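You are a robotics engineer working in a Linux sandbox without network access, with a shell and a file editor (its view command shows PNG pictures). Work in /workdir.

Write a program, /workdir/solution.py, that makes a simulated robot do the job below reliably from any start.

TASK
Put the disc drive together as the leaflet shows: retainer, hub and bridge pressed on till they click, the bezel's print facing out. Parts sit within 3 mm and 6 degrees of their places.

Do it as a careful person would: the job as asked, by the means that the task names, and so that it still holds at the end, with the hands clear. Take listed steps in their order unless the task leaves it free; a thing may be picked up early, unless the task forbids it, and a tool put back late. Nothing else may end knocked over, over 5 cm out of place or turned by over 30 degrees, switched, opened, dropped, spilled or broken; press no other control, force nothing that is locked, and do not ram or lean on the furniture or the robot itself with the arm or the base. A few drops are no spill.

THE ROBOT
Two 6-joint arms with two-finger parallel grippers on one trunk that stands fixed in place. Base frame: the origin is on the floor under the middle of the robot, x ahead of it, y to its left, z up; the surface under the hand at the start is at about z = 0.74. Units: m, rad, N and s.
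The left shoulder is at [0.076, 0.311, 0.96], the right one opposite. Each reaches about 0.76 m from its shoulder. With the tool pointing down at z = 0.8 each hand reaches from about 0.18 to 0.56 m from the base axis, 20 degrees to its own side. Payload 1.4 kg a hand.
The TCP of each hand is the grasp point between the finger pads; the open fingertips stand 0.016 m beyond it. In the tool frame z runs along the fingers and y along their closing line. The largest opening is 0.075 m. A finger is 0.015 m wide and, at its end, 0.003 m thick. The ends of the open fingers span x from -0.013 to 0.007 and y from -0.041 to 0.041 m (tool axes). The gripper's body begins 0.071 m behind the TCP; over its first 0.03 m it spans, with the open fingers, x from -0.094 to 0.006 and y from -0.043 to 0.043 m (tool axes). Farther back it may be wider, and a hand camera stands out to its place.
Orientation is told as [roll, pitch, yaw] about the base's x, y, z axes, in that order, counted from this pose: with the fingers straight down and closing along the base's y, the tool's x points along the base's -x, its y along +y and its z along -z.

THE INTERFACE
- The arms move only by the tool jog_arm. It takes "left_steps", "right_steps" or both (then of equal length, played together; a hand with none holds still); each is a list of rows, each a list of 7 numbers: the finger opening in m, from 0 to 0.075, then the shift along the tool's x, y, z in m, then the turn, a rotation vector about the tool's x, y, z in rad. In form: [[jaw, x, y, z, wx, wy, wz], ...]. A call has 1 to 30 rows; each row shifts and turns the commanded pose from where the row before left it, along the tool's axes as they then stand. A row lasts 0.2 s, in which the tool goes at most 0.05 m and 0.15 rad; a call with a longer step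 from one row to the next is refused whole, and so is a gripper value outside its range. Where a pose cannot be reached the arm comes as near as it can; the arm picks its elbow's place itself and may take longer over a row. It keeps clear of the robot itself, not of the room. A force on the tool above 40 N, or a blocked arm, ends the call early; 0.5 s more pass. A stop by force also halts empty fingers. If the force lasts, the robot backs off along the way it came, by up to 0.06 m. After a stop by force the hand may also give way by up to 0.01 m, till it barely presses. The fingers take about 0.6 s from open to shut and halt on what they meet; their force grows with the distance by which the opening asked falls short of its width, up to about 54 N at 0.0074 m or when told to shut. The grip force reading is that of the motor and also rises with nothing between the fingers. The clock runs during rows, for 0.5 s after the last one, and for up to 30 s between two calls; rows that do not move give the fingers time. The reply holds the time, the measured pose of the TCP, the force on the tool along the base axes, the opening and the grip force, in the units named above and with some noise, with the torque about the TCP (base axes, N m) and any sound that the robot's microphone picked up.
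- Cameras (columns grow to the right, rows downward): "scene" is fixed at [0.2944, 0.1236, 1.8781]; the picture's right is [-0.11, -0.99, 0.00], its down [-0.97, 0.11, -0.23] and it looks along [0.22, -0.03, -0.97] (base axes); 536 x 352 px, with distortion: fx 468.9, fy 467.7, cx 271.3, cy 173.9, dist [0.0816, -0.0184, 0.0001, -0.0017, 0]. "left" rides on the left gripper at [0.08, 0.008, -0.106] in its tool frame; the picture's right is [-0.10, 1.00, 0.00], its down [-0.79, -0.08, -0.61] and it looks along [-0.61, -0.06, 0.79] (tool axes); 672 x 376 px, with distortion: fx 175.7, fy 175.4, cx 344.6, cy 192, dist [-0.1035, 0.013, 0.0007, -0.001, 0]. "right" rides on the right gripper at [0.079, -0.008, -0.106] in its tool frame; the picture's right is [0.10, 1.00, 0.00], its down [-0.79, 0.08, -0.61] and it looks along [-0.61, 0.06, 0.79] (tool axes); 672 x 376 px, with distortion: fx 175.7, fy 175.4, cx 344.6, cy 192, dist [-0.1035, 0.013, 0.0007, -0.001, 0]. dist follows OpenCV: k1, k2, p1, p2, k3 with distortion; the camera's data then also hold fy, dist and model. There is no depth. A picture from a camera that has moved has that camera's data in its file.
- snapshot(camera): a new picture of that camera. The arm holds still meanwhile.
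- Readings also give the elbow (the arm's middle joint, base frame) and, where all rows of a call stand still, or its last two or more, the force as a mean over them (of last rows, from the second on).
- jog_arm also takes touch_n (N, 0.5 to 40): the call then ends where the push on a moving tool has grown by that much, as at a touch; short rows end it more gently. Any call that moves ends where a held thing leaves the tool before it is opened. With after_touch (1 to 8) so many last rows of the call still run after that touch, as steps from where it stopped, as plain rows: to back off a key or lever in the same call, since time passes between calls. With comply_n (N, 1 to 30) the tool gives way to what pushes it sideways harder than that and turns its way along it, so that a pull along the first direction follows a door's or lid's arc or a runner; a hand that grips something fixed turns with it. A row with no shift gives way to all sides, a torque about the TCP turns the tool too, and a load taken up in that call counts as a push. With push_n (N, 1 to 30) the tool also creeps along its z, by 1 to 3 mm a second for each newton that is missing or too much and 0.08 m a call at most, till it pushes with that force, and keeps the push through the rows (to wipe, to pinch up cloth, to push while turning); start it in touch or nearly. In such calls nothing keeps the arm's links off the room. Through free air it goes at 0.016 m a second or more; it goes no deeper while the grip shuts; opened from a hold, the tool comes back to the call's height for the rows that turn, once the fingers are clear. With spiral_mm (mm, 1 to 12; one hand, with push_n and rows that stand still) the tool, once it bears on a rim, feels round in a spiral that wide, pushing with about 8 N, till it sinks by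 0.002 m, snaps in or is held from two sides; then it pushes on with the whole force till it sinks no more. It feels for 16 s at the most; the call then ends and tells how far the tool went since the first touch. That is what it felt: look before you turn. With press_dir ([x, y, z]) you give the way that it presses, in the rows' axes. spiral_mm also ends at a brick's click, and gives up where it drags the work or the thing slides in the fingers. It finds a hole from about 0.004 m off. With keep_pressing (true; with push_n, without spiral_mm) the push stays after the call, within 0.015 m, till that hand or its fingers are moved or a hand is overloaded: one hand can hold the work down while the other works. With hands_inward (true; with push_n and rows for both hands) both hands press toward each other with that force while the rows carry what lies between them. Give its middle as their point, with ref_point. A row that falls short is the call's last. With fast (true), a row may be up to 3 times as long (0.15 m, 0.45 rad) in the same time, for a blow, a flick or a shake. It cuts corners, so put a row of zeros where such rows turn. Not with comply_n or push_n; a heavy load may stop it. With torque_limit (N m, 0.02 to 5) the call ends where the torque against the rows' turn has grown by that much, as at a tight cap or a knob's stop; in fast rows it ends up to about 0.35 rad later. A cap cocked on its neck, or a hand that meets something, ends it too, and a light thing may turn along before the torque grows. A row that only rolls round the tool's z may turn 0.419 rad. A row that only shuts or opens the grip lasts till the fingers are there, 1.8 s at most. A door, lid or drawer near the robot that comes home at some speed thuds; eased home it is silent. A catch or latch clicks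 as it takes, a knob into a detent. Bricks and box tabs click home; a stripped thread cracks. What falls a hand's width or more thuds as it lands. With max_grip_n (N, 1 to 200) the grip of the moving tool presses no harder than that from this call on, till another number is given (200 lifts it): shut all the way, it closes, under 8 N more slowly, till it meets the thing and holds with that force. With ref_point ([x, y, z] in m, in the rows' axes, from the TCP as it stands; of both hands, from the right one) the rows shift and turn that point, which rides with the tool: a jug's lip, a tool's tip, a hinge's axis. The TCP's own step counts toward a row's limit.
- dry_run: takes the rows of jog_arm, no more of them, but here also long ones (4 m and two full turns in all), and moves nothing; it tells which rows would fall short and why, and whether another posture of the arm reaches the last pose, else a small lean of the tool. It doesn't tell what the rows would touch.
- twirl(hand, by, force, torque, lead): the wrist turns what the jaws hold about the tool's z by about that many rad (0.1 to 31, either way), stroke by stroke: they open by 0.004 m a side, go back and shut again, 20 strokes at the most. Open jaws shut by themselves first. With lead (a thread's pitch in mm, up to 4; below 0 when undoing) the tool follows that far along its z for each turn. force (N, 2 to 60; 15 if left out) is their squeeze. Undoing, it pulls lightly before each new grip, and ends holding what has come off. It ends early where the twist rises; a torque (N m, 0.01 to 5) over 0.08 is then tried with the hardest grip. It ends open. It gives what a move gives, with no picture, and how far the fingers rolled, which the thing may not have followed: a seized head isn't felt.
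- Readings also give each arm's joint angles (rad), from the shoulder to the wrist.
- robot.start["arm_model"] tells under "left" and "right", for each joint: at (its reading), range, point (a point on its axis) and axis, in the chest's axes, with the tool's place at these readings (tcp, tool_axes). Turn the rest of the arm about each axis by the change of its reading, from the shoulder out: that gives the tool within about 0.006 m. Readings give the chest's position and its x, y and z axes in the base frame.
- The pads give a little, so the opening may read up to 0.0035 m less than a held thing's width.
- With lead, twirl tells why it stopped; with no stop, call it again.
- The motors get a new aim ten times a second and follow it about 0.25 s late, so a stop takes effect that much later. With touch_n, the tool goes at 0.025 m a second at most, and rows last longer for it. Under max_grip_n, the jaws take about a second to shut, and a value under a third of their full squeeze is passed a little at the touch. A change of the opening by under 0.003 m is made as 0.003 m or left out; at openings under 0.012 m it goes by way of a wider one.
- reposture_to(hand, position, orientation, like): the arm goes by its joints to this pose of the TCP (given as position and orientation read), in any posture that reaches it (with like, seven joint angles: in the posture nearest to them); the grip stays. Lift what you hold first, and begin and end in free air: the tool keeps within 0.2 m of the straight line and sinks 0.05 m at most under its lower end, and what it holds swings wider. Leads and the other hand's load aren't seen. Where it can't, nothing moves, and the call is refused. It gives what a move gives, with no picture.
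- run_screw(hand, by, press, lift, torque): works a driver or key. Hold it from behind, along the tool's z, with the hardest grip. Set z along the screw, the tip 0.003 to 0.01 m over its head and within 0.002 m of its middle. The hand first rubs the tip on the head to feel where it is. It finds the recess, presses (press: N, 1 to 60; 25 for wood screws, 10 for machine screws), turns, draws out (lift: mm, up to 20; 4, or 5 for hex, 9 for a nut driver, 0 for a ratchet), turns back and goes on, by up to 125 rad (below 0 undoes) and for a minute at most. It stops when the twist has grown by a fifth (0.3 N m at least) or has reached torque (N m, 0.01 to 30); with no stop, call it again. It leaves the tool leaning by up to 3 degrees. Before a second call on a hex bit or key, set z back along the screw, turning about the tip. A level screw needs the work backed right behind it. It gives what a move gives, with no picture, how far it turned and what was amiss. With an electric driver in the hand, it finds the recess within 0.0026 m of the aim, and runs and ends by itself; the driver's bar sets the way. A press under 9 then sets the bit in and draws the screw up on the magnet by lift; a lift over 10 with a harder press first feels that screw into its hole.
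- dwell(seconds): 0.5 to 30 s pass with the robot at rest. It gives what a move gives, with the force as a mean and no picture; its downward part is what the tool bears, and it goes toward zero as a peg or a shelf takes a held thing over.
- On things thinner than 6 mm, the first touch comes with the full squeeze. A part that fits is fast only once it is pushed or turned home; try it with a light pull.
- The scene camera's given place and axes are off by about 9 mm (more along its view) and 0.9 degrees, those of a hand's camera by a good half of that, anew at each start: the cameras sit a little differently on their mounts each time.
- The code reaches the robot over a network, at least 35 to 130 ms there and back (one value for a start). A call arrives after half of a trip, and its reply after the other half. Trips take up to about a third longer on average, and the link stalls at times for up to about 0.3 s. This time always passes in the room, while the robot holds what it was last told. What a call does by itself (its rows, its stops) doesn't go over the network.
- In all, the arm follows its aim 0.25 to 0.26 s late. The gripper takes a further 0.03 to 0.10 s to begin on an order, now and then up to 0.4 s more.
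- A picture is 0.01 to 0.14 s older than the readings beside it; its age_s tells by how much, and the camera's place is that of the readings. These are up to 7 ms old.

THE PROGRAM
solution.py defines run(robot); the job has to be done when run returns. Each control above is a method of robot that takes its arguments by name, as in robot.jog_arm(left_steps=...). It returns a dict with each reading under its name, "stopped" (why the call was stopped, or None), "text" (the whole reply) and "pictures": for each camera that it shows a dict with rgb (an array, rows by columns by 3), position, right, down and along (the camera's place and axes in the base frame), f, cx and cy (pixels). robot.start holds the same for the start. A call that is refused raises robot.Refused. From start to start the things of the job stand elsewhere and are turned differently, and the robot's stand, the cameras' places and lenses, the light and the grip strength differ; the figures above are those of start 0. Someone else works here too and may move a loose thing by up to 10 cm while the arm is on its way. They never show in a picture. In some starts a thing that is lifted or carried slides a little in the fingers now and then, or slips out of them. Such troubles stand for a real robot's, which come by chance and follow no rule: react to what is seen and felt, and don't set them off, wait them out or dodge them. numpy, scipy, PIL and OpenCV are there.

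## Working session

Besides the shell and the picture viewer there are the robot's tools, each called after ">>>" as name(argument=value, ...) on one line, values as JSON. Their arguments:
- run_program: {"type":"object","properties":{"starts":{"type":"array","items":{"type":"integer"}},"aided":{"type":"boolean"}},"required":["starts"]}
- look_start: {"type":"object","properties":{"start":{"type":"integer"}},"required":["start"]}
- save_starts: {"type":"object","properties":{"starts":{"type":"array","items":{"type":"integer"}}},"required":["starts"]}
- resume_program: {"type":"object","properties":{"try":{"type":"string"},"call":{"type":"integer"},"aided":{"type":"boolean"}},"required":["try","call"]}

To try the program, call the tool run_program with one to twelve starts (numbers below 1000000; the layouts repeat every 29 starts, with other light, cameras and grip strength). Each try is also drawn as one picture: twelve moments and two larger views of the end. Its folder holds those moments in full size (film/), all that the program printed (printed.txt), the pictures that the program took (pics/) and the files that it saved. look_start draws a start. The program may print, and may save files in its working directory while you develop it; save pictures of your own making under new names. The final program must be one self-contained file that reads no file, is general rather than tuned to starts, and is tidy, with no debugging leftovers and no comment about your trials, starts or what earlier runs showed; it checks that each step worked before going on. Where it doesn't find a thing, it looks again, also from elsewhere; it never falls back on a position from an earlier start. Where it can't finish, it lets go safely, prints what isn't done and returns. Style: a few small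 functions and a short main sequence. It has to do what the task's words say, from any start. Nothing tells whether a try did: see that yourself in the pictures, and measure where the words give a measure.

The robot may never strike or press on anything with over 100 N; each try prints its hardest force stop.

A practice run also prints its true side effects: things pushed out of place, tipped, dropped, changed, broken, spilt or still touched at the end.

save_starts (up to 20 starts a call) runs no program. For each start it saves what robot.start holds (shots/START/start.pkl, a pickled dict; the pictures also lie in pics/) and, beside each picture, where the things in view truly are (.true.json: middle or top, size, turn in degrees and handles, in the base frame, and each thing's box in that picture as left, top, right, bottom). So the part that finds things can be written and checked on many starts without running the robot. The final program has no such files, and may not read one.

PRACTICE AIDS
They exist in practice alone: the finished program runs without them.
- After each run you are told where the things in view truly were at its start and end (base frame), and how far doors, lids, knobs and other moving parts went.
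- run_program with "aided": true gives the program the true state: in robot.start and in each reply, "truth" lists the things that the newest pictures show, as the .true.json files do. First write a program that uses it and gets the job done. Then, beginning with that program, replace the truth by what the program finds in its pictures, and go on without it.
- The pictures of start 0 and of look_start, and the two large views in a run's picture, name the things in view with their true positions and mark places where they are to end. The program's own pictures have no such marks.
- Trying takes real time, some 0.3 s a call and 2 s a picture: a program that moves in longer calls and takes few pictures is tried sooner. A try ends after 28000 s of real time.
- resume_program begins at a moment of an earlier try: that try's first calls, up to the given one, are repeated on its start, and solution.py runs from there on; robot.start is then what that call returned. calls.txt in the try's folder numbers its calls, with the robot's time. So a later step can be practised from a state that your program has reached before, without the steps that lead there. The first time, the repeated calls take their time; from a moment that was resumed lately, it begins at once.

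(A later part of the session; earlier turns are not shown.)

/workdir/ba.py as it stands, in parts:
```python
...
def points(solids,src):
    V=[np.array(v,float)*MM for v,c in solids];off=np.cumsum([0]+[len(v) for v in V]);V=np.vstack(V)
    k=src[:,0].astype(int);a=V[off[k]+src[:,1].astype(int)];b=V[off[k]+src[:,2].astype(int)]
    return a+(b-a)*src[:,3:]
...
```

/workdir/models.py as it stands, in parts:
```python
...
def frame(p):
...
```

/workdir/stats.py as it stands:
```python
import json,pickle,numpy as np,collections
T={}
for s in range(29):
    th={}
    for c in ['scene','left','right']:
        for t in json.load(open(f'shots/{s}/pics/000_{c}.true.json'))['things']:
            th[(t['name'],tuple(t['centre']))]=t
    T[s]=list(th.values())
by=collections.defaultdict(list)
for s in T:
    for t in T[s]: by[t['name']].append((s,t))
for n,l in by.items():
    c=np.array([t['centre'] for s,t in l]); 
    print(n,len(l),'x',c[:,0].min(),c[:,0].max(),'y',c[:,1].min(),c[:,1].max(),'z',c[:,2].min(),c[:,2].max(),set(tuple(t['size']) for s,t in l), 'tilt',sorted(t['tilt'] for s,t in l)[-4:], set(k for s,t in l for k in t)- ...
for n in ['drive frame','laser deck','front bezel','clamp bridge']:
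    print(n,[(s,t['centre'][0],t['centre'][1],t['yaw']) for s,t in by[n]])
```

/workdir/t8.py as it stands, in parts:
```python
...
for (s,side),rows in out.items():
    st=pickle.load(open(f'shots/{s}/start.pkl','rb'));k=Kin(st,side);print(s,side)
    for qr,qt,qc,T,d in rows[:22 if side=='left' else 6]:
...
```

View /workdir/v/b.png

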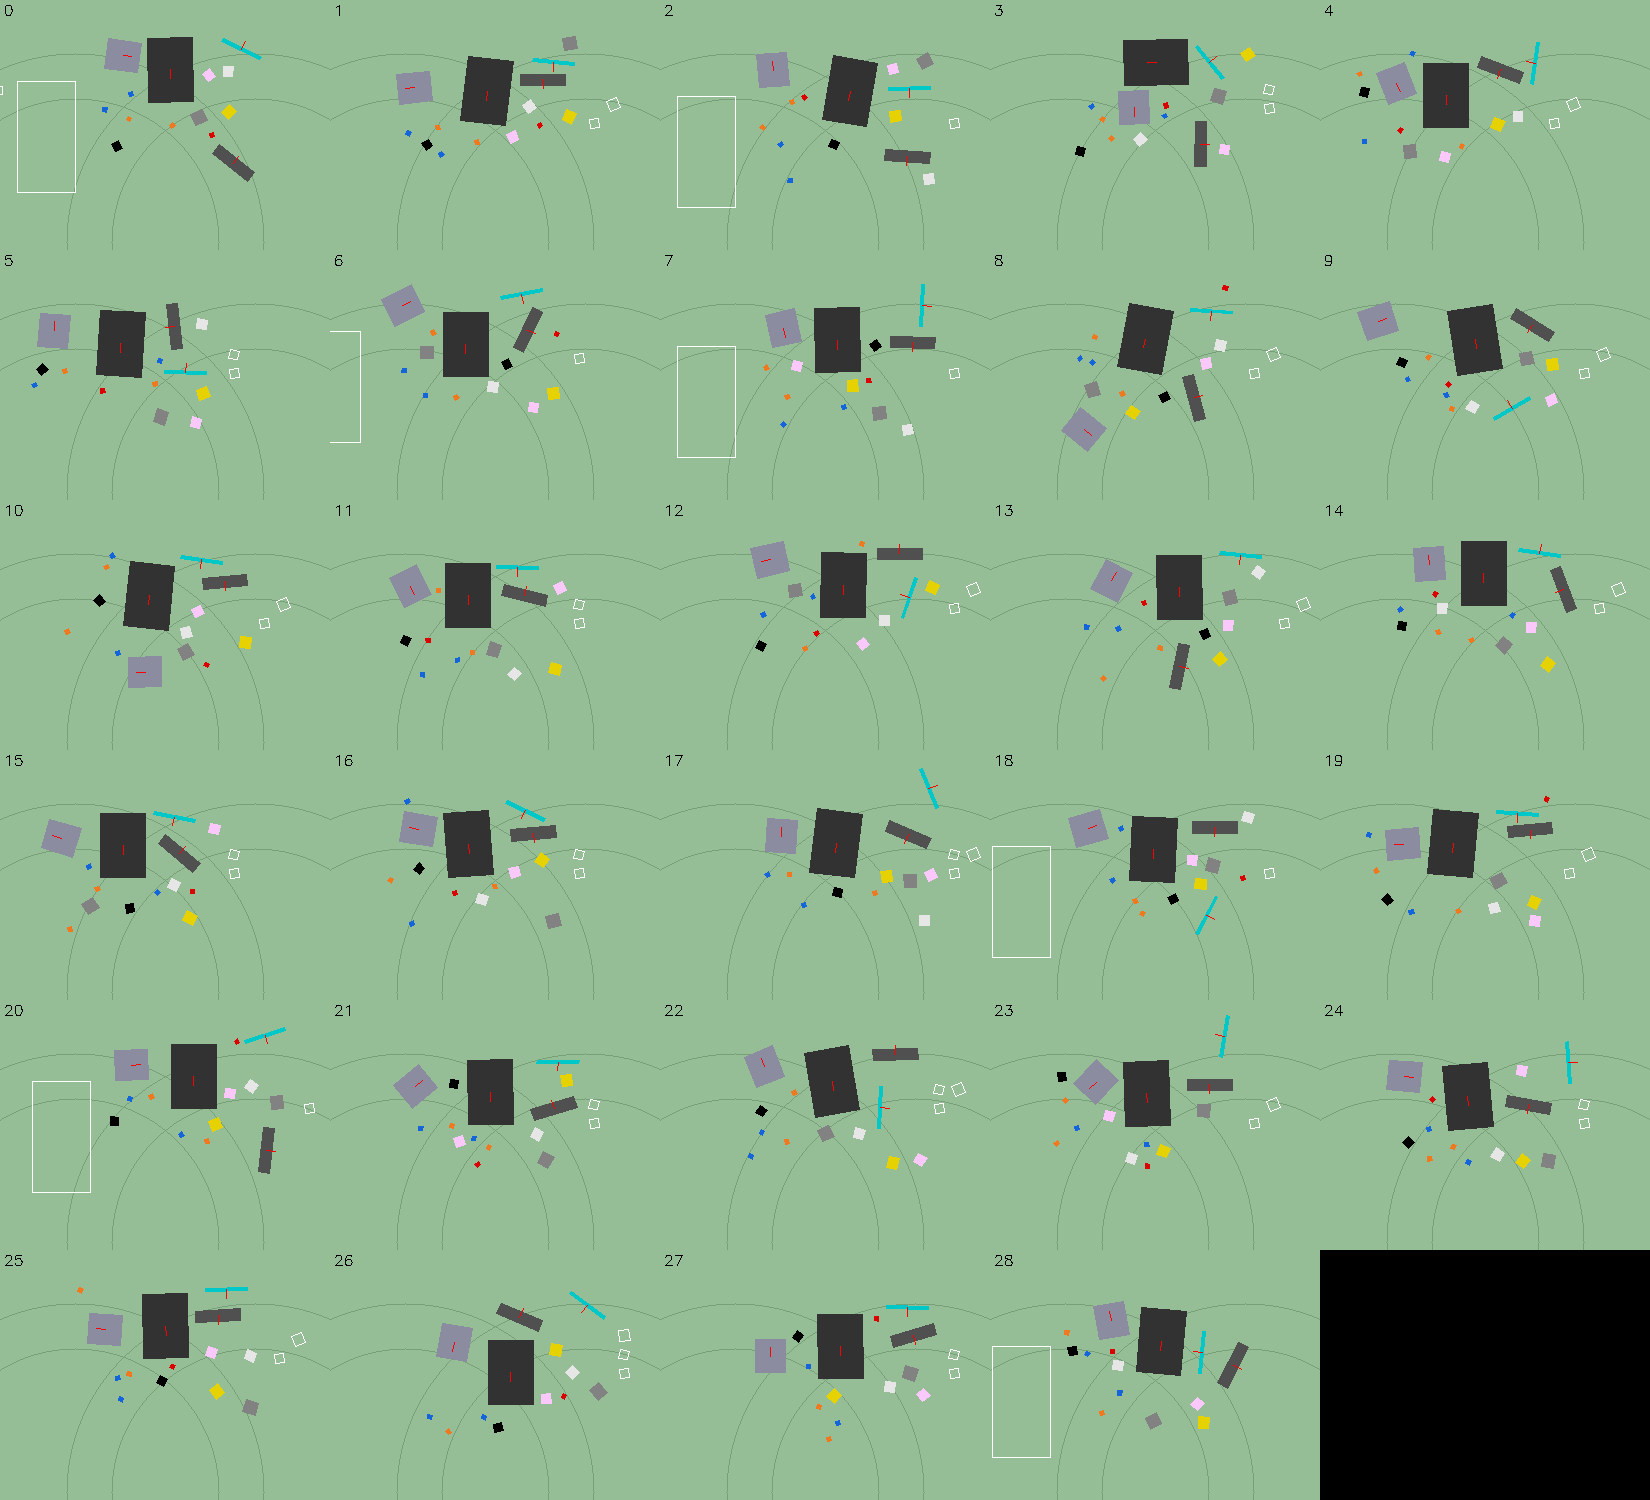

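```bash
mkdir -p /workdir/src /workdir/old && cd /workdir && mv t[0-9]*.py pnp0.py leaf.py stats.py base0.py old/ && cat > src/a_geo.py <<'E'
"""Assemble the disc drive with two arms, guided by the hand cameras."""
import itertools

import cv2
import numpy as np
from scipy.spatial import ConvexHull
from scipy.spatial.transform import Rotation

MM = 1e-3
TABLE = 0.7405
norm = np.linalg.norm


# ---------------------------------------------------------------- poses (4 x 4 matrices)

def turn(v):
    return cv2.Rodrigues(np.array(v, float))[0]


def pose(p=(0, 0, 0), R=None):
    T = np.eye(4)
    T[:3, 3] = p
    if R is not None:
        T[:3, :3] = R
    return T


def inv(T):
    return pose(-T[:3, :3].T @ T[:3, 3], T[:3, :3].T)


def apply(T, points):
    return np.asarray(points, float) @ T[:3, :3].T + T[:3, 3]


def unit(v):
    return v / (norm(v, axis=-1, keepdims=True) + 1e-12)


def step(x):
    return pose(x[:3], turn(x[3:]))


def unstep(T):
    return np.r_[T[:3, 3], Rotation.from_matrix(T[:3, :3]).as_rotvec()]


def flat(x, y, z, yaw=0.0):
    return pose((x, y, z), turn((0, 0, yaw)))


def up(height):
    return pose((0, 0, height))


def yaw_of(T):
    return np.arctan2(T[1, 0], T[0, 0])


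def tilt_of(T):
    return np.arccos(np.clip(T[2, 2], -1, 1))


def wrap(angle):
    return (angle + np.pi) % (2 * np.pi) - np.pi


def adjoint(T):
    """Turns a small step in the axes of T into one in the outer axes."""
    A = np.zeros((6, 6))
    A[:3, :3] = A[3:, 3:] = T[:3, :3]
    A[:3, 3:] = np.cross(T[:3, 3], T[:3, :3].T).T
    return A


def spread(xy, z, tilt, yaw):
    return np.diag([xy * MM, xy * MM, z * MM, tilt, tilt, yaw])
E
cat > src/b_vis.py <<'E'
# ---------------------------------------------------------------- fitting solid models to pictures

class Shape:
    """A union of coloured convex solids (corners in mm) with sample points along their edges."""

    def __init__(self, *solids):
        self.solids, self.corners, edges = [], [], []
        for corners, colour in solids:
            v = np.array(corners, float) * MM
            hull, middle = ConvexHull(v), v.mean(0)
            planes = np.unique(hull.equations.round(7), axis=0)
            self.solids.append((planes, middle, norm(v - middle, axis=1).max(), np.array(colour) / 255))
            self.corners.extend(v)
            for f, g in ((f, g) for f, near in enumerate(hull.neighbors) for g in near if f < g):
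                n1, n2 = hull.equations[[f, g], :3]
                if n1 @ n2 < 0.9999:
                    a, b = v[np.intersect1d(hull.simplices[f], hull.simplices[g])]
                    n = int(np.ceil(norm(b - a) / (2 * MM)))
                    edges += [(a + (b - a) * (t + 0.5) / n, (b - a) / n, n1, n2) for t in range(n)]
        self.corners = np.array(self.corners)
        self.points, self.along, self.n1, self.n2 = np.array(edges).transpose(1, 0, 2)

    def cast(self, eye, rays, depth, colour):
        for planes, middle, radius, paint in self.solids:
            to = middle - eye
            t = rays @ to
            i = np.flatnonzero((to @ to - t * t < radius ** 2) & (t - radius < depth))
            if len(i):
                slope = rays[i] @ planes[:, :3].T + 1e-12
                t = -(planes[:, :3] @ eye + planes[:, 3]) / slope
                enter = np.where(slope < 0, t, -1)
                face, near = enter.argmax(1), enter.max(1)
                hit = (near > 0) & (near < np.where(slope > 0, t, 9).min(1)) & (near < depth[i])
                depth[i[hit]] = near[hit]
                colour[i[hit]] = paint * (0.5 + 0.5 * np.maximum(planes[face[hit], 2:3], 0))


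def cast(scene, rays):
    """Depth and colour (nan for none) that rays meet in a list of (shape, pose in the camera)."""
    depth, colour = np.full(len(rays), 9.0), np.full((len(rays), 3), np.nan)
    for shape, T in scene:
        shape.cast(inv(T)[:3, 3], rays @ T[:3, :3], depth, colour)
    return depth, colour


def likeness(seen, colour):
    d = np.nan_to_num(np.log((seen + 0.1) / (colour + 0.1)))
    return np.exp(-0.5 * ((d.mean(-1) / 0.6) ** 2 + d.var(-1) / 0.2 ** 2))


class View:
    """One picture. The poses that its methods take are in the camera's axes."""

    def __init__(self, picture):
        self.rgb = picture['rgb']
        self.img = cv2.GaussianBlur(self.rgb.astype(np.float32) / 255, (0, 0), 0.5)
        self.focal = np.array([picture['f'], picture['fy']])
        self.centre = np.array([picture['cx'], picture['cy']])
        self.dist = picture['dist']
        self.pose, self.hand = np.eye(4), []

    def pixels(self, Q):
        z = np.maximum(Q[..., 2], 1e-3)
        x, y = Q[..., 0] / z, Q[..., 1] / z
        r = np.minimum(x * x + y * y, 20)
        k1, k2, p1, p2 = self.dist[:4]
        g = 1 + k1 * r + k2 * r * r
        return np.stack([x * g + 2 * p1 * x * y + p2 * (r + 2 * x * x),
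                         y * g + 2 * p2 * x * y + p1 * (r + 2 * y * y)], -1) * self.focal + self.centre

    def sees(self, Q, margin=2):
        uv = self.pixels(Q)
        inside = ((uv > margin) & (uv < np.array(self.rgb.shape[1::-1]) - 1 - margin)).all(-1)
        return inside & (Q[..., 2] > 0.25 * norm(Q, axis=-1))

    def sample(self, uv):
        return cv2.remap(self.img, uv.astype(np.float32), None, cv2.INTER_CUBIC, borderMode=cv2.BORDER_REPLICATE)

    def outline(self, shape, T, others):
        """The visible edge points: place, pixel, normal, length and the colours on either side."""
        look = shape.points - inv(T)[:3, 3]
        a, b = (look * shape.n1).sum(1) < 0, (look * shape.n2).sum(1) < 0
        i = np.flatnonzero((a != b) | (a & ((shape.n1 * shape.n2).sum(1) < 0.75)))
        i = i[self.sees(apply(T, shape.points[i]))]
        Q, t = apply(T, shape.points[i]), shape.along[i] @ T[:3, :3].T
        uv, d = self.pixels(Q), self.pixels(Q + t / 2) - self.pixels(Q - t / 2)
        n, aside = unit(d[:, ::-1] * [1, -1]), unit(np.cross(Q, t)) * 1e-4
        aside *= (0.7 / (((self.pixels(Q + aside) - uv) * n).sum(1) + 1e-9))[:, None]
        depth, colour = cast([(shape, T), *others], unit(np.r_[Q, Q - aside, Q + aside]))
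        _, lo, hi = colour.reshape(3, -1, 3)
        ok = (depth[:len(Q)] > norm(Q, axis=1) - 0.3 * MM) & ~(norm(hi - lo, axis=1) < 0.08)
        ok &= np.isfinite(lo[:, 0]) | np.isfinite(hi[:, 0])
        return [v[ok] for v in (shape.points[i], uv, n, np.minimum(norm(d, axis=1), 3), lo, hi)]

    def edges_near(self, uv, n, lo, hi, reach):
        """Offsets and strengths of the picture's edges along each normal."""
        at = uv[:, None] + np.arange(-reach - 2.5, reach + 2.6, 0.5)[:, None] * n[:, None]
        along = n[:, None, ::-1] * [0.7, -0.7]
        seen = np.maximum(self.sample(at + along) + self.sample(at - along), 0) / 2
        lo, hi = lo[:, None], hi[:, None]
        slope = (seen[:, 6:-4] - seen[:, 4:-6]) / np.sqrt(cv2.blur(seen.mean(2), (41, 1))[:, 5:-5, None] + 0.03)
        want = np.where(np.isnan(hi), seen[:, 10:], hi) - np.where(np.isnan(lo), seen[:, :-10], lo)
        sure = np.isfinite(hi + lo)[..., 0] | (norm(want, axis=2) > 0.35)
        g = np.maximum(np.where(sure, (slope * unit(want)).sum(2), norm(slope, axis=2)), 0)
        like = 0.3 + 0.7 * likeness(seen[:, 3:-9], lo) * likeness(seen[:, 9:-3], hi)
        a, b, c = g[:, :-2], g[:, 1:-1], g[:, 2:]
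        offset = np.arange(0.5 - reach, reach - 0.4, 0.5) + np.clip((c - a) / np.maximum(2 * b - a - c, 1e-6), -1, 1) / 4
        return offset, ((b > a) & (b >= c)) * like * b * b / (b * b + 0.05 ** 2)

    def fit(self, shape, T0, B, others, reach, x):
        """Pose, quality (0 to 1) and covariance of a shape near T0; B is its spread in its own axes."""
        for R in (reach, max(3, reach // 3), 3, 3)[reach <= 3:]:
            T = T0 @ step(B @ x)
            P, uv, n, w, lo, hi = self.outline(shape, T, others)
            if len(P) < 8:
                return T0, 0.0, B @ B.T
            offset, strength = self.edges_near(uv, n, lo, hi, R)
            g = np.stack([((self.pixels(apply(T, P + 1e-5 * e)) - uv) * n).sum(1) * 1e5 for e in np.eye(3)], 1)
            J, rows = np.c_[g, np.cross(P, g)] @ B, np.arange(len(P))
            dx = best_shift(J, strength, w, x, R) if R > 3 else 0 * x
            for sigma in (1.3, 1, 0.8, 0.6, 0.6):
                like = strength * np.exp(-0.5 * ((offset - (J @ dx)[:, None]) / sigma) ** 2)
                best = rows, like.argmax(1)
                W = w * like[best] / (like.sum(1) + 0.15) * strength[best]
                H = J.T @ (J * W[:, None]) + np.eye(len(x))
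                dx = np.linalg.solve(H, J.T @ (W * offset[best]) - x)
            x = x + dx
        self.marks = dict(uv=uv + n * (J @ dx)[:, None], l=like[best])  # DEV
        return T0 @ step(B @ x), w @ like[best] / w.sum(), B @ np.linalg.solve(H, B.T)


def best_shift(J, strength, w, x, reach):
    """Random search, coarse to fine, for the step that lays most edge points on edges."""
    rng = np.random.default_rng(0)
    some = rng.permutation(len(J))[:400]
    J, rows, dx = J[some], np.arange(len(some)), 0 * x
    C = np.linalg.inv(np.eye(len(x)) + J.T @ J / len(J) / (reach / 2.5) ** 2)
    for blur in np.geomspace(reach / 5, 0.7, 4):
        table = cv2.GaussianBlur(strength[some], (0, 1), 2 * blur, borderType=cv2.BORDER_CONSTANT) * 5 * blur
        table = np.minimum(table, 1) * w[some, None] / w[some].sum()
        table[:, [0, -1]] = 0
        X = np.vstack([dx, dx + rng.standard_normal((1200, len(x))) @ np.linalg.cholesky(C).T])
        column = np.clip((2 * (X @ J.T + reach) - 0.5).astype(int), 0, table.shape[1] - 1)
        best = X[np.argsort(0.003 * ((x + X) ** 2).sum(1) - table[rows, column].sum(1))[:30]]
        dx = best[:3].mean(0) if blur > 0.8 else best[0]
        C = (best - dx).T @ (best - dx) / 30 + 0.05 * C
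    return dx


def locate(view, shape, guess, B, others=(), tries=1, good=0.55):
    """Fit a shape near a guess; all poses are in the base frame here."""
    eye = inv(view.pose)
    T0, others = eye @ guess, view.hand + [(s, eye @ T) for s, T in others]
    P = shape.points[::7]
    P = P[view.sees(apply(T0, P), -30)]
    if len(P) == 0:
        return guess, 0.0, B @ B.T
    moves = [view.pixels(apply(T0 @ step(b), P)) - view.pixels(apply(T0, P)) for b in B.T]
    reach = int(np.clip(2 * np.median(np.sqrt(np.square(moves).sum((0, 2)))), 3, 28))
    rng, best = np.random.default_rng(1), None
    for attempt in range(tries):
        found = view.fit(shape, T0, B, others, reach, rng.standard_normal(B.shape[1]) * (attempt > 0))
        if best is None or found[1] > best[1]:
            best = found
            marks = getattr(view, 'marks', None)  # DEV
        if best[1] > good:
            break
    view.__dict__.setdefault('shown', []).append(marks)  # DEV
    return view.pose @ best[0], best[1], best[2]
E
cat > src/c_models.py <<'E'
# ---------------------------------------------------------------- models of the parts and the gripper (mm)

BLACK, DARK, HOLE, ANY = (55, 52, 54), (45, 45, 45), (20, 20, 20), (np.nan,) * 3
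STEEL, TIN, BRASS, MOTOR = (110, 110, 110), (125, 122, 118), (170, 140, 65), (130, 125, 100)
WHITE, GREY, SLATE = (205, 205, 195), (125, 128, 130), (75, 74, 78)
ORANGE, BLUE, RED, YELLOW = (190, 100, 35), (40, 100, 170), (170, 45, 40), (195, 160, 45)


def box(x0, x1, y0, y1, z0, z1, colour):
    return list(itertools.product((x0, x1), (y0, y1), (z0, z1))), colour


def lathe(x, y, rings, colour):
    angles = np.linspace(0, 2 * np.pi, 12 if rings[0][0] < 4 else 28, endpoint=False)
    return [(x + r * np.cos(a), y + r * np.sin(a), z) for a in angles for r, z in rings], colour


def drum(x, y, z0, z1, r, colour):
    return lathe(x, y, [(r, z0), (r, z1)], colour)


def spot(x, y, z, r, colour):
    return drum(x, y, z - 0.5, z + 0.05, r, colour)


def pin(x, y, z0, z1):
    return lathe(x, y, [(1.5, z0), (1.5, z1 - 1.2), (0.6, z1)], STEEL)


def frame_shape():
    solids = [box(-74.5, 74.5, -106.6, 106.6, 0, 3.8, BLACK), box(-74.5, 74.5, 103.3, 106.6, 3.8, 21, BLACK),
              drum(-58.4, -56, 3.8, 10.2, 4.5, BRASS), box(43, 62.7, -70.8, -41, 3.8, 5, (45, 85, 50)),
              box(49.6, 56.8, -62.5, -49.2, 5, 9.7, WHITE)]
    for k in (-1, 1):
        solids += [box(71 * k, 74.5 * k, -106.6, 106.6, 3.8, 21, BLACK),
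                   box(62 * k, 74.5 * k, -7.8, 19.4, 3.8, 45.8, BLACK),
                   box(58 * k, 71 * k, -106.6, -102.6, 3.8, 21, BLACK),
                   box(58 * k, 71 * k, -91.1, -87.1, 3.8, 21, BLACK),
                   pin(68 * k, 6, 45.8, 54), pin(40 * k, -10, 3.8, 22), pin(40 * k, 80, 3.8, 22)]
    for x, boss, tip in ((-36, 5, 20), (-10, 9.8, 25), (19, 14.5, 36)):
        solids += [drum(x, -56, 3.8, boss, 5, BLACK), pin(x, -56, boss, tip)]
    return Shape(*solids)


def deck_shape():
    solids = [box(-50, 50, -55, 55, 0, 2.6, TIN), drum(0, -29, 2.6, 14, 12, MOTOR), pin(0, -29, 14, 22),
              box(-15.5, 15.5, 2, 33.5, 2.6, 16.4, SLATE), box(-8, 8, 9.3, 25.3, 16.4, 17.4, BLACK),
              spot(0, 17.3, 17.4, 3, BLUE), box(-8, 8, 33.5, 51, 2.6, 2.9, (170, 105, 45)),
              ([(35 + x, z, 7 + y) for x, y, z in drum(0, 0, 5, 27, 5, None)[0]], MOTOR)]
    for k in (-1, 1):
        solids += [spot(40 * k, y, 2.6, 2.8, ANY) for y in (-45, 45)]
        solids += [box(16.9 * k, 22.1 * k, y - 2.6, y + 2.6, 2.6, 10, (35, 35, 35)) for y in (-8.9, 50.2)]
    return Shape(*solids)


def gear_shape(radius, colour):
    return Shape(drum(0, 0, 0, 4, radius, colour), drum(0, 0, 4, 14, 7.2, colour), spot(0, 0, 14, 2.2, HOLE))


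def damper_shape(colour):
    return Shape(lathe(0, 0, [(6, 0), (7, 1.2), (7, 9.5), (6, 10.7)], colour), spot(0, 0, 10.7, 2.2, HOLE))


def gripper_shape(opening, mirror):
    """The fingers and their rail in the tool's axes."""
    half, solids = opening / MM / 2, []
    for k in (-1, 1):
        root = (5.02, -94, 3.91, 23.98, -68.01) if k == mirror else (5.75, -94, 3.91, 25.27, -61.13)
        cuts = [(5.32, -6.86, 0.17, 2.92, 15.5), (4.31, -24.29, 0.12, 7.6, -8.08),
                (6.03, -67.14, 3.85, 23.39, -50.97), root]
        rings = [[(x - 0.49 * k * mirror, k * (y + half), z + 0.61 * k * mirror) for x in (x0, x1) for y in (y0, y1)]
                 for x0, x1, y0, y1, z in cuts]
        solids += [(a + b, DARK) for a, b in zip(rings, rings[1:])]
    return Shape(*solids, box(-27, 5, mirror * (half - 35), mirror * (half + 5), -68, -63.2, DARK),
                 box(-21.7, 4.3, mirror * (half - 35), mirror * (half - 5), -79, -68, DARK),
                 box(-14.9, -2.9, -mirror * 37.9, mirror * 42, -80.7, -69.7, DARK))


FRAME, DECK = frame_shape(), deck_shape()
RETAINER = Shape(lathe(0, 0, [(7, 0), (7, 10), (6, 11)], RED))
HUB = Shape(drum(0, 0, 0, 9, 14, BLACK), lathe(0, 0, [(7.5, 9), (5, 13)], BRASS))
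CLAMP = Shape(drum(0, 0, 0, 8, 9, (120, 120, 115)), drum(0, 0, 8, 16.5, 15.8, WHITE), spot(0, 0, 16.5, 9, ANY))
BRIDGE = Shape(box(-75, 75, -19, 19, 0, 7.5, SLATE), spot(0, 0, 7.5, 11, ANY),
               spot(-68, 0, 7.5, 2.3, HOLE), spot(68, 0, 7.5, 2.3, HOLE))
BEZEL = Shape(box(-70, 70, -5, 5, 0, 28, (160, 160, 160)), box(39, 53, -5.1, -4, 8, 14, (60, 140, 240)),
              box(-64, 64, -5.1, -4, 22, 24, (70, 70, 70)))
PALM = Shape(box(-85, -16, -46, 46, -100, -73, DARK), box(-16, -8, -46, 46, -100, -86, DARK),
             drum(-44, 0, -170, -93, 31, DARK))
E
cat > src/d_arm.py <<'E'
# ---------------------------------------------------------------- one arm

JOINTS = [0, 1, 3, 4, 5, 6]
DOWN = np.diag([-1.0, 1, -1])
TIP = np.array([-0.5, 0, 15.5]) * MM


class Arm:
    """Kinematics and joint moves. self.error maps the motor readings to where the tool truly is."""

    def __init__(self, robot, side, start):
        model, chest = start['arm_model'][side], np.array(start['chest position'])
        self.robot, self.side, self.mirror = robot, side, 1 if side == 'left' else -1
        self.zero, self.limits = np.array(model['at'])[JOINTS], np.array(model['range'])[JOINTS] + [0.05, -0.05]
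        self.limits[2, 0] = 0.5
        self.pivots, self.axes = np.array(model['point'])[JOINTS] + chest, unit(np.array(model['axis'])[JOINTS])
        self.home = pose(model['tcp'] + chest, Rotation.from_matrix(np.transpose(model['tool_axes'])).as_matrix())
        self.friction = np.array([5, 26, 17, 20, 11, 15]) * 1e-3
        self.error, self.jaw, self.q = np.zeros(12), 0.075, self.zero
        self.take(start)
        self.aim, self.aim_q = self.read, self.q
        self.usual = self.inverse(pose((0.4, 0.15 * self.mirror, 0.85), DOWN), self.q)[0]

    def take(self, reply):
        get = lambda name: np.array(reply[f'{self.side}_{name}'])
        self.read = pose(get('position'), Rotation.from_euler('xyz', get('orientation')).as_matrix() @ DOWN)
        self.q, self.force, self.width = get('joint angles')[JOINTS], get('wrist_force'), float(get('grip_width'))

    def forward(self, q):
        """Tool pose and Jacobian."""
        T, axes, pivots = np.eye(4), [], []
        for axis, pivot, angle in zip(self.axes, self.pivots, q - self.zero):
            axes.append(T[:3, :3] @ axis)
            pivots.append(T[:3, :3] @ pivot + T[:3, 3])
            R = turn(axis * angle)
            T = T @ pose(pivot - R @ pivot, R)
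        T = T @ self.home
        return T, np.c_[np.cross(axes, T[:3, 3] - pivots), axes].T

    def inverse(self, goal, q):
        """Joint angles for a pose, and whether they reach it."""
        weight = np.repeat([1, 0.2], 3)
        for _ in range(25):
            T, J = self.forward(q)
            miss = np.r_[goal[:3, 3] - T[:3, 3], unstep(goal @ inv(T))[3:]] * weight
            if norm(miss) < 2e-5:
                return q, True
            J = J * weight[:, None]
            dq = np.linalg.solve(J.T @ J + 1e-5 * np.eye(6), J.T @ miss)
            q = np.clip(q + dq * min(1, 0.5 / abs(dq).max()), *self.limits.T)
        return q, False

    def footing(self, error):
        drift = self.forward(self.usual)[0][:3, 3] - self.forward(self.usual + error[:6])[0][:3, 3]
        return pose(self.pivots[0] + drift) @ step(error[6:]) @ pose(-self.pivots[0])

    def true_pose(self, q, error):
        return self.footing(error) @ self.forward(q + error[:6])[0]

    def solve(self, goal):
        """Joint readings at which the tool truly is at the goal, or None."""
        goal = inv(self.footing(self.error)) @ goal
        out = goal[:3, 3] - self.pivots[0]
        swing = -np.arctan2(out[1], out[0])
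        seed = np.array([swing, 0.6, 1.6, 0.8, np.pi / 2, np.clip(wrap(yaw_of(goal) + np.pi + swing), -2, 2)])
        q, ok = self.inverse(goal, seed)
        q = q - self.error[:6]
        return q if ok and (q > self.limits[:, 0] - 0.02).all() and (q < self.limits[:, 1] + 0.02).all() else None

    def play(self, aims, **options):
        """Send poses (as the motors read them), one a row."""
        for first in range(0, len(aims), 30):
            rows = []
            for T in aims[first:first + 30]:
                rows.append([float(self.jaw), *unstep(inv(self.aim) @ T).tolist()])
                self.aim = T
            reply = self.robot.jog_arm(**{self.side + '_steps': rows}, **options)
            self.take(reply)
            if reply['stopped']:
                self.aim, self.aim_q = self.read, self.q
                break
        return reply

    def play_joints(self, path, **options):
        self.aim_q = path[-1]
        return self.play([self.forward(q)[0] for q in path], **options)

    def move(self, q, pace=0.04, rest=1, **options):
        """Go to joint readings, aiming past them by the friction of each joint that has to turn."""
        way = q - self.q
        end = q + self.friction * np.sign(way) * (abs(way) > 0.003)
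        J = self.forward((q + self.q) / 2)[1]
        speed = J @ (end - self.aim_q)
        n = int(np.ceil(max(norm(speed[:3]) / pace, norm(speed[3:]) / 0.11, 0.5) * 1.15))
        path = [self.aim_q + (end - self.aim_q) * (i + 1) / n for i in range(n)]
        return self.play_joints(path + [end] * rest, **options)

    def grip(self, jaw, **options):
        self.jaw = jaw
        return self.play([self.aim], **options)
E
cat > src/e_cell.py <<'E'
# ---------------------------------------------------------------- both arms, their cameras and the frame

PLAY = np.array([3, 3, 4, 5, 5, 4]) * 1e-3


class Cell:
    """Keeps the frame's pose and both arms' reading errors in one Kalman filter."""

    def __init__(self, robot, start):
        self.robot = robot
        self.arms = [Arm(robot, side, start) for side in ('left', 'right')]
        sigma = [0.015, 0.02, 0.02, 0.05, 0.04, 0.03] + [0.005] * 3 + [0.008] * 3
        self.cov = np.diag(np.square(sigma * 2 + [0.05, 0.05, 0.0005, 0.003, 0.003, 0.2]))
        self.frame, self.mounted = None, []
        for arm in self.arms:
            picture = start['pictures'][arm.side]
            axes = np.transpose([picture[k] for k in ('right', 'down', 'along')])
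            arm.mount = inv(arm.read) @ pose(picture['position'], Rotation.from_matrix(axes).as_matrix())
            view = View(picture)
            view.pose = arm.mount
            T, quality, _ = locate(view, gripper_shape(arm.width, arm.mirror), np.eye(4),
                                   adjoint(arm.mount) @ spread(3, 6, 0.0055, 0.0055), tries=12, good=0.6)
            arm.mount, arm.held, arm.slack = inv(T) @ arm.mount, [], np.eye(4)
            log('mount', arm.side, quality, unstep(T) * 1e3)  # DEV

    def tool(self, arm):
        return arm.true_pose(arm.q, arm.error) @ arm.slack

    def look(self, arm, track=True):
        reply = self.robot.snapshot(camera=arm.side)
        view = View(reply['pictures'][arm.side])
        view.truth = reply.get('truth')  # DEV
        eye = inv(arm.mount)
        view.hand = [(gripper_shape(arm.width, arm.mirror), eye), (PALM, eye)]
        arm.slack = np.eye(4)
        view.pose = self.tool(arm) @ arm.mount
        view.quality = self.track(arm, view) if track else 0
        return view

    def track(self, arm, view):
        """Fit the frame in a picture and learn from it."""
        own = slice(0, 12) if arm is self.arms[0] else slice(12, 24)
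        seen = lambda q, error: inv(arm.true_pose(q, error) @ arm.mount) @ self.frame
        expect = inv(seen(arm.q, arm.error))
        H = np.c_[np.zeros((6, 24)), np.eye(6)]
        H[:, own] = np.transpose([unstep(expect @ seen(arm.q, arm.error + 1e-5 * e)) * 1e5 for e in np.eye(12)])
        loose = H[:, own][:, :6] * PLAY
        S = H @ self.cov @ H.T + loose @ loose.T + spread(0.5, 0.5, 0.002, 0.002) ** 2
        others = [(s, self.frame @ T) for s, T in self.mounted] + [(s, self.tool(arm) @ T) for s, T in arm.held]
        T, quality, cov = locate(view, FRAME, self.frame, np.linalg.cholesky(S) * 1.5, others, tries=3)
        if quality < 0.45:
            T, quality, cov = locate(view, FRAME, self.frame, np.linalg.cholesky(S) * 5, others, tries=4)
        if quality < 0.45:
            return 0
        miss, in_camera = unstep(inv(self.frame) @ T), inv(view.pose) @ T
        S = S + 4 * cov
        odd = miss @ np.linalg.solve(S, miss)
        K = self.cov @ H.T @ np.linalg.inv(S * max(1, odd / 15))
        change, self.cov = K @ miss, self.cov - K @ H @ self.cov
        for i, each in enumerate(self.arms):
            each.error = each.error + change[12 * i:12 * i + 12]
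        self.frame = self.frame @ step(change[24:])
        view.pose = self.frame @ inv(in_camera)
        arm.slack = inv(arm.true_pose(arm.q, arm.error)) @ view.pose @ inv(arm.mount)
        view.odd = odd  # DEV
        return quality
E
cat > dev.py <<'E'
import pickle, time, os
np.set_printoptions(precision=2, suppress=True, linewidth=200)
def log(*a):
    with open('log.txt', 'a') as f:
        print(*[round(float(x), 3) if isinstance(x, (float, np.floating)) else x for x in a], file=f)
def overlay(view, z=2, crop=None, g=0.6, at=None):
    im = cv2.resize((255 * (view.rgb[..., ::-1] / 255.) ** g).astype(np.uint8), None, fx=z, fy=z, interpolation=cv2.INTER_CUBIC)
    dbgs = [d for d in getattr(view, 'shown', []) if d]
    for d in dbgs:
        for p, l in zip(d['uv'], d['l']):
            cv2.circle(im, tuple((((p + .5) * z - .5) * 16).round().astype(int)), 12, (0, 255, 0) if l > 0.3 else (0, 0, 255), -1, cv2.LINE_AA, 4)
    if crop:
        if at is None:
            uv = dbgs[-1]['uv']; at = (uv.min(0) + uv.max(0)) / 2
        im = cv2.getRectSubPix(im, crop, tuple(float(round(a * z)) + .5 for a in at))
    return np.ascontiguousarray(im[::-1, ::-1])
def true_pose(t):
    return flat(*t['centre'][:2], t['foot_top_z'][0], np.radians(t['yaw']))
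E
cat > build.sh <<'E'
#!/bin/bash
# build.sh [experiment.py]: lib.py = sources + dev helpers; solution.py = lib.py + experiment
cd /workdir; (for f in src/*.py; do cat $f; echo; echo; done; cat dev.py) > lib.py; cat lib.py $1 > solution.py </dev/null; python3 -c "import ast;ast.parse(open('solution.py').read())"
E
chmod +x build.sh; mkdir -p exp; cat > exp/e1.py <<'E'
def tip_pose(arm,p,pitch=0,roll=0):
    out=np.array(p)-arm.pivots[0];R=turn((0,0,np.arctan2(out[1],out[0])+roll))@turn((0,pitch,0))@DOWN
    return pose(p-R@TIP,R)
def run(robot):
    c=Cell(robot,robot.start);L,R=c.arms;tr=robot.start['truth'];c.frame=true_pose(tr[0])
    def go(T,**k):
        q=L.solve(T@inv(L.slack));r=L.move(q,**k);log('go',(L.q-q)*1e3,(L.aim_q-L.q)*1e3,r['stopped'],L.force);return r
    def look(tag=''):
        v=c.look(L);T=inv(c.frame)@c.tool(L);log('look',tag,v.quality,getattr(v,'odd',0),'slack',unstep(L.slack)*1e3,'tip',apply(T,TIP)*1e3);return v
    f=c.frame[:3,3]
    for d,p in [((-.15,0,.16),0),((-.1,0,.07),0),((-.05,0,.065),0),((-.05,0,.065),-.3),((0,0,.075),-.3),((-.1,.1,.075),-.1),((-.1,-.1,.075),-.2),((-.12,0,.04),0)]:
        go(tip_pose(L,f+d,p),rest=0)
        for i in range(3):look(i)
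        log(L.error*1e3)
    t=min([t for t in tr if t['name']=='orange damper'],key=lambda t:-t['centre'][0]);P=true_pose(t);D=damper_shape(ORANGE)
    L.jaw=0.035
    for h in (.04,.02,.02):
        go(tip_pose(L,P[:3,3]+[0,0,h],-.2),pace=.02);v=look();P,q,_=locate(v,D,P,spread(4,.5,.01,.001));log('part',P[:3,3]*1e3,q,t['centre'])
    r=go(tip_pose(L,P[:3,3]+[0,0,.002],-.2),pace=.006);v=look();cv2.imwrite('a.png',overlay(v))
    r=L.grip(0,max_grip_n=15);log(r['text']);v=look();P,q,_=locate(v,D,P,spread(4,.5,.01,.001));log('part',P[:3,3]*1e3,q);cv2.imwrite('b.png',overlay(v))
    Hd=inv(c.tool(L))@P;log('held',unstep(Hd)*1e3);L.held=[(D,Hd)]
    go(tip_pose(L,P[:3,3]+[0,0,.05],-.2),pace=.02)
    post=np.array([-.04,-.01,.022])
    for h in (.03,.008,.008):
        T=tip_pose(L,apply(c.frame,post),-.2);T[:3,3]+=apply(c.frame,post)+[0,0,h]-(T@Hd)[:3,3]
        go(T,pace=.02);v=look();P,q,_=locate(v,D,c.tool(L)@Hd,spread(1,.5,.03,.001));log('part in frame',(inv(c.frame)@P)[:3,3]*1e3,q,[t for t in v.truth if t['name']=='orange damper'])
    cv2.imwrite('c.png',overlay(v))
    r=robot.jog_arm(left_steps=[[0]*7]*2,push_n=5,spiral_mm=5);log(r['text']);L.take(r)
    v=look();log([t for t in v.truth if t['name'] in('orange damper','drive frame')]);cv2.imwrite('d.png',overlay(v))
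E
./build.sh exp/e1.py
```

```text
(no output)
```

>>> run_program(starts=[15], aided=true)

```text
start 15: the program crashed; ended at 6 s after 8 calls; force stops 0; side effects: none; picture: runs/008_start15/film.png
truly, at the start (base frame, m): drive frame middle [0.548, 0.14, 0.768], turned -90.0 degrees; orange damper middle [0.269, 0.316, 0.745], turned -170.0 degrees; orange damper middle [0.404, 0.225, 0.747], turned -68.0 degrees; blue damper middle [0.478, 0.254, 0.747], turned -162.0 degrees; blue damper middle [0.392, 0.025, 0.745], turned 140.0 degrees; white gear middle [0.416, -0.031, 0.748], turned 158.0 degrees; yellow gear middle [0.306, -0.084, 0.747], turned -118.0 degrees; grey gear middle [0.346, 0.249, 0.747], turned -56.0 degrees; laser deck middle [0.573, 0.346, 0.752], turned 164.0 degrees; white disc clamp middle [0.604, -0.165, 0.749], turned 77.0 degrees; front bezel middle [0.643, -0.031, 0.755], turned -102.0 degrees; red gear retainer middle [0.395, -0.091, 0.746], turned -176.0 degrees; black spindle hub middle [0.339, 0.117, 0.746], turned -169.0 degrees; clamp bridge middle [0.521, -0.048, 0.745], turned 50.0 degrees; small red valve middle [0.454, -0.231, 0.784], turned -82.0 degrees; small red valve middle [0.518, -0.231, 0.784], turned -102.0 degrees
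truly, at the end (base frame, m): drive frame middle [0.548, 0.14, 0.768], turned -90.0 degrees; orange damper middle [0.269, 0.316, 0.745], turned -170.0 degrees; orange damper middle [0.404, 0.225, 0.747], turned -68.0 degrees; blue damper middle [0.478, 0.254, 0.747], turned -162.0 degrees; blue damper middle [0.392, 0.025, 0.745], turned 140.0 degrees; white gear middle [0.416, -0.031, 0.748], turned 158.0 degrees; yellow gear middle [0.306, -0.084, 0.747], turned -118.0 degrees; grey gear middle [0.346, 0.249, 0.747], turned -56.0 degrees; laser deck middle [0.573, 0.346, 0.752], turned 164.0 degrees; white disc clamp middle [0.604, -0.165, 0.749], turned 77.0 degrees; front bezel middle [0.643, -0.031, 0.755], turned -102.0 degrees; red gear retainer middle [0.395, -0.091, 0.746], turned -176.0 degrees; black spindle hub middle [0.339, 0.117, 0.746], turned -169.0 degrees; clamp bridge middle [0.521, -0.048, 0.745], turned 50.0 degrees; small red valve middle [0.454, -0.231, 0.784], turned -82.0 degrees; small red valve middle [0.518, -0.231, 0.784], turned -102.0 degrees
Traceback (most recent call last):
  File "solution.py", line 540, in run
    go(tip_pose(L,f+d,p),rest=0)
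    ~~^^^^^^^^^^^^^^^^^^^^^^^^^^
  File "solution.py", line 535, in go
    q=L.solve(T@inv(L.slack));r=L.move(q,**k);log('go',(L.q-q)*1e3,(L.aim_q-L.q)*1e3,r['stopped'],L.force);return r
                                ~~~~~~^^^^^^^
  File "solution.py", line 430, in move
    way = q - self.q
          ~~^~~~~~~~
TypeError: unsupported operand type(s) for -: 'NoneType' and 'float'
```

```bash
cd /workdir; cat runs/008*/log.txt
```

```text
mount left 0.605 [  3.71   4.57  -5.69  -3.06  -4.82 -10.92]
mount right 0.581 [ 7.07 -6.32  0.53  7.16 -2.77 14.25]
go [ 4.79  2.69 13.33 -3.61  2.28 17.15] [  0.21  23.31 -30.33 -16.39 -13.28 -32.15] None [-8.1  4.  -3.5]
look 0 0.584 4.774 slack [ 0.5   0.52 -1.61  2.99 -3.21 -1.51] tip [  12.11 -154.18  153.88]
look 1 0.581 4.582 slack [-0.35  0.29 -0.84  1.75 -4.71  3.56] tip [  12.49 -152.76  154.14]
look 2 0.582 1.535 slack [-0.24  0.1  -0.58  0.9  -3.04  2.56] tip [  12.59 -152.78  154.21]
[  2.24 -11.86 -11.75 -80.93 -45.83 -21.66  -0.17  -0.46  -2.04  -1.77  -0.67  -0.63]
go [ 0.52  3.3   2.58 10.63 -2.76 -5.24] [ -5.52  22.7  -19.58   9.37  13.76  20.24] None [-8.3  4.8 -1.4]
look 0 0.58 13.497 slack [ 0.79 -0.17 -0.8   7.63  1.43 -1.15] tip [   6.36 -106.85   67.2 ]
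look 1 0.592 3.051 slack [ 0.48 -0.04 -0.55  4.33  0.62 -2.57] tip [   6.3  -106.79   67.18]
look 2 0.576 1.718 slack [ 0.34  0.08 -0.44  4.41  0.52 -2.1 ] tip [   6.21 -106.74   67.22]
[   1.44   16.82    5.02 -125.79  -35.71  -24.88   -0.57    1.17   -0.45  -11.38    5.32   -0.57]
```

```bash
cd /workdir && python3 - <<'E'
import re
s=open('exp/e1.py').read()
s=s.replace("""    return pose(p-R@TIP,R)""","""    T=pose(p-R@TIP,R)
    return T if pitch<-.7 or arm.solve(pose(unit(out*[1,1,0])*.015)@T) is not None else tip_pose(arm,p,pitch-.1,roll)""")
open('exp/e1.py','w').write(s)
import pickle
for s in (15,19,5,11):
    st=pickle.load(open(f'shots/{s}/start.pkl','rb'));print(st['arm_model']['left']['point'][:2],st['arm_model']['right']['point'][:1],st['chest position'])
E
./build.sh exp/e1.py
```

```text
[[0.06, 0.3, -0.0409], [0.0794, 0.295, 0.0]] [[0.06, -0.3, -0.0409]] [-0.0, 0.0001, 0.96]
[[0.06, 0.3, -0.0409], [0.079, 0.2936, 0.0]] [[0.06, -0.3, -0.0409]] [-0.0001, 0.0001, 0.96]
[[0.06, 0.3, -0.0409], [0.0793, 0.2947, 0.0]] [[0.06, -0.3, -0.0409]] [-0.0001, 0.0, 0.9601]
[[0.06, 0.3, -0.0409], [0.0791, 0.294, 0.0]] [[0.06, -0.3, -0.0409]] [0.0, -0.0001, 0.9601]
```

>>> run_program(starts=[15], aided=true)

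```text
start 15: the program ran to its end; ended at 60 s after 51 calls; force stops 0; side effects: drv frame is still touched; drv damper2 is still touched; picture: runs/009_start15/film.png
truly, at the start (base frame, m): drive frame middle [0.548, 0.14, 0.768], turned -90.0 degrees; orange damper middle [0.269, 0.316, 0.745], turned -170.0 degrees; orange damper middle [0.404, 0.225, 0.747], turned -68.0 degrees; blue damper middle [0.478, 0.254, 0.747], turned -162.0 degrees; blue damper middle [0.392, 0.025, 0.745], turned 140.0 degrees; white gear middle [0.416, -0.031, 0.748], turned 158.0 degrees; yellow gear middle [0.306, -0.084, 0.747], turned -118.0 degrees; grey gear middle [0.346, 0.249, 0.747], turned -56.0 degrees; laser deck middle [0.573, 0.346, 0.752], turned 164.0 degrees; white disc clamp middle [0.604, -0.165, 0.749], turned 77.0 degrees; front bezel middle [0.643, -0.031, 0.755], turned -102.0 degrees; red gear retainer middle [0.395, -0.091, 0.746], turned -176.0 degrees; black spindle hub middle [0.339, 0.117, 0.746], turned -169.0 degrees; clamp bridge middle [0.521, -0.048, 0.745], turned 50.0 degrees; small red valve middle [0.454, -0.231, 0.784], turned -82.0 degrees; small red valve middle [0.518, -0.231, 0.784], turned -102.0 degrees
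truly, at the end (base frame, m): drive frame middle [0.548, 0.142, 0.768], turned -90.0 degrees; orange damper middle [0.269, 0.316, 0.745], turned -170.0 degrees; orange damper middle [0.559, 0.179, 0.753], turned -57.0 degrees; blue damper middle [0.478, 0.254, 0.747], turned -162.0 degrees; blue damper middle [0.392, 0.025, 0.745], turned 140.0 degrees; white gear middle [0.416, -0.031, 0.748], turned 158.0 degrees; yellow gear middle [0.306, -0.084, 0.747], turned -118.0 degrees; grey gear middle [0.346, 0.249, 0.747], turned -56.0 degrees; laser deck middle [0.573, 0.346, 0.752], turned 164.0 degrees; white disc clamp middle [0.604, -0.165, 0.749], turned 77.0 degrees; front bezel middle [0.643, -0.031, 0.755], turned -102.0 degrees; red gear retainer middle [0.395, -0.091, 0.746], turned -176.0 degrees; black spindle hub middle [0.339, 0.117, 0.746], turned -169.0 degrees; clamp bridge middle [0.521, -0.048, 0.745], turned 50.0 degrees; small red valve middle [0.454, -0.231, 0.784], turned -82.0 degrees; leaflet middle [0.815, 0.09, 0.873], turned -88.0 degrees
```

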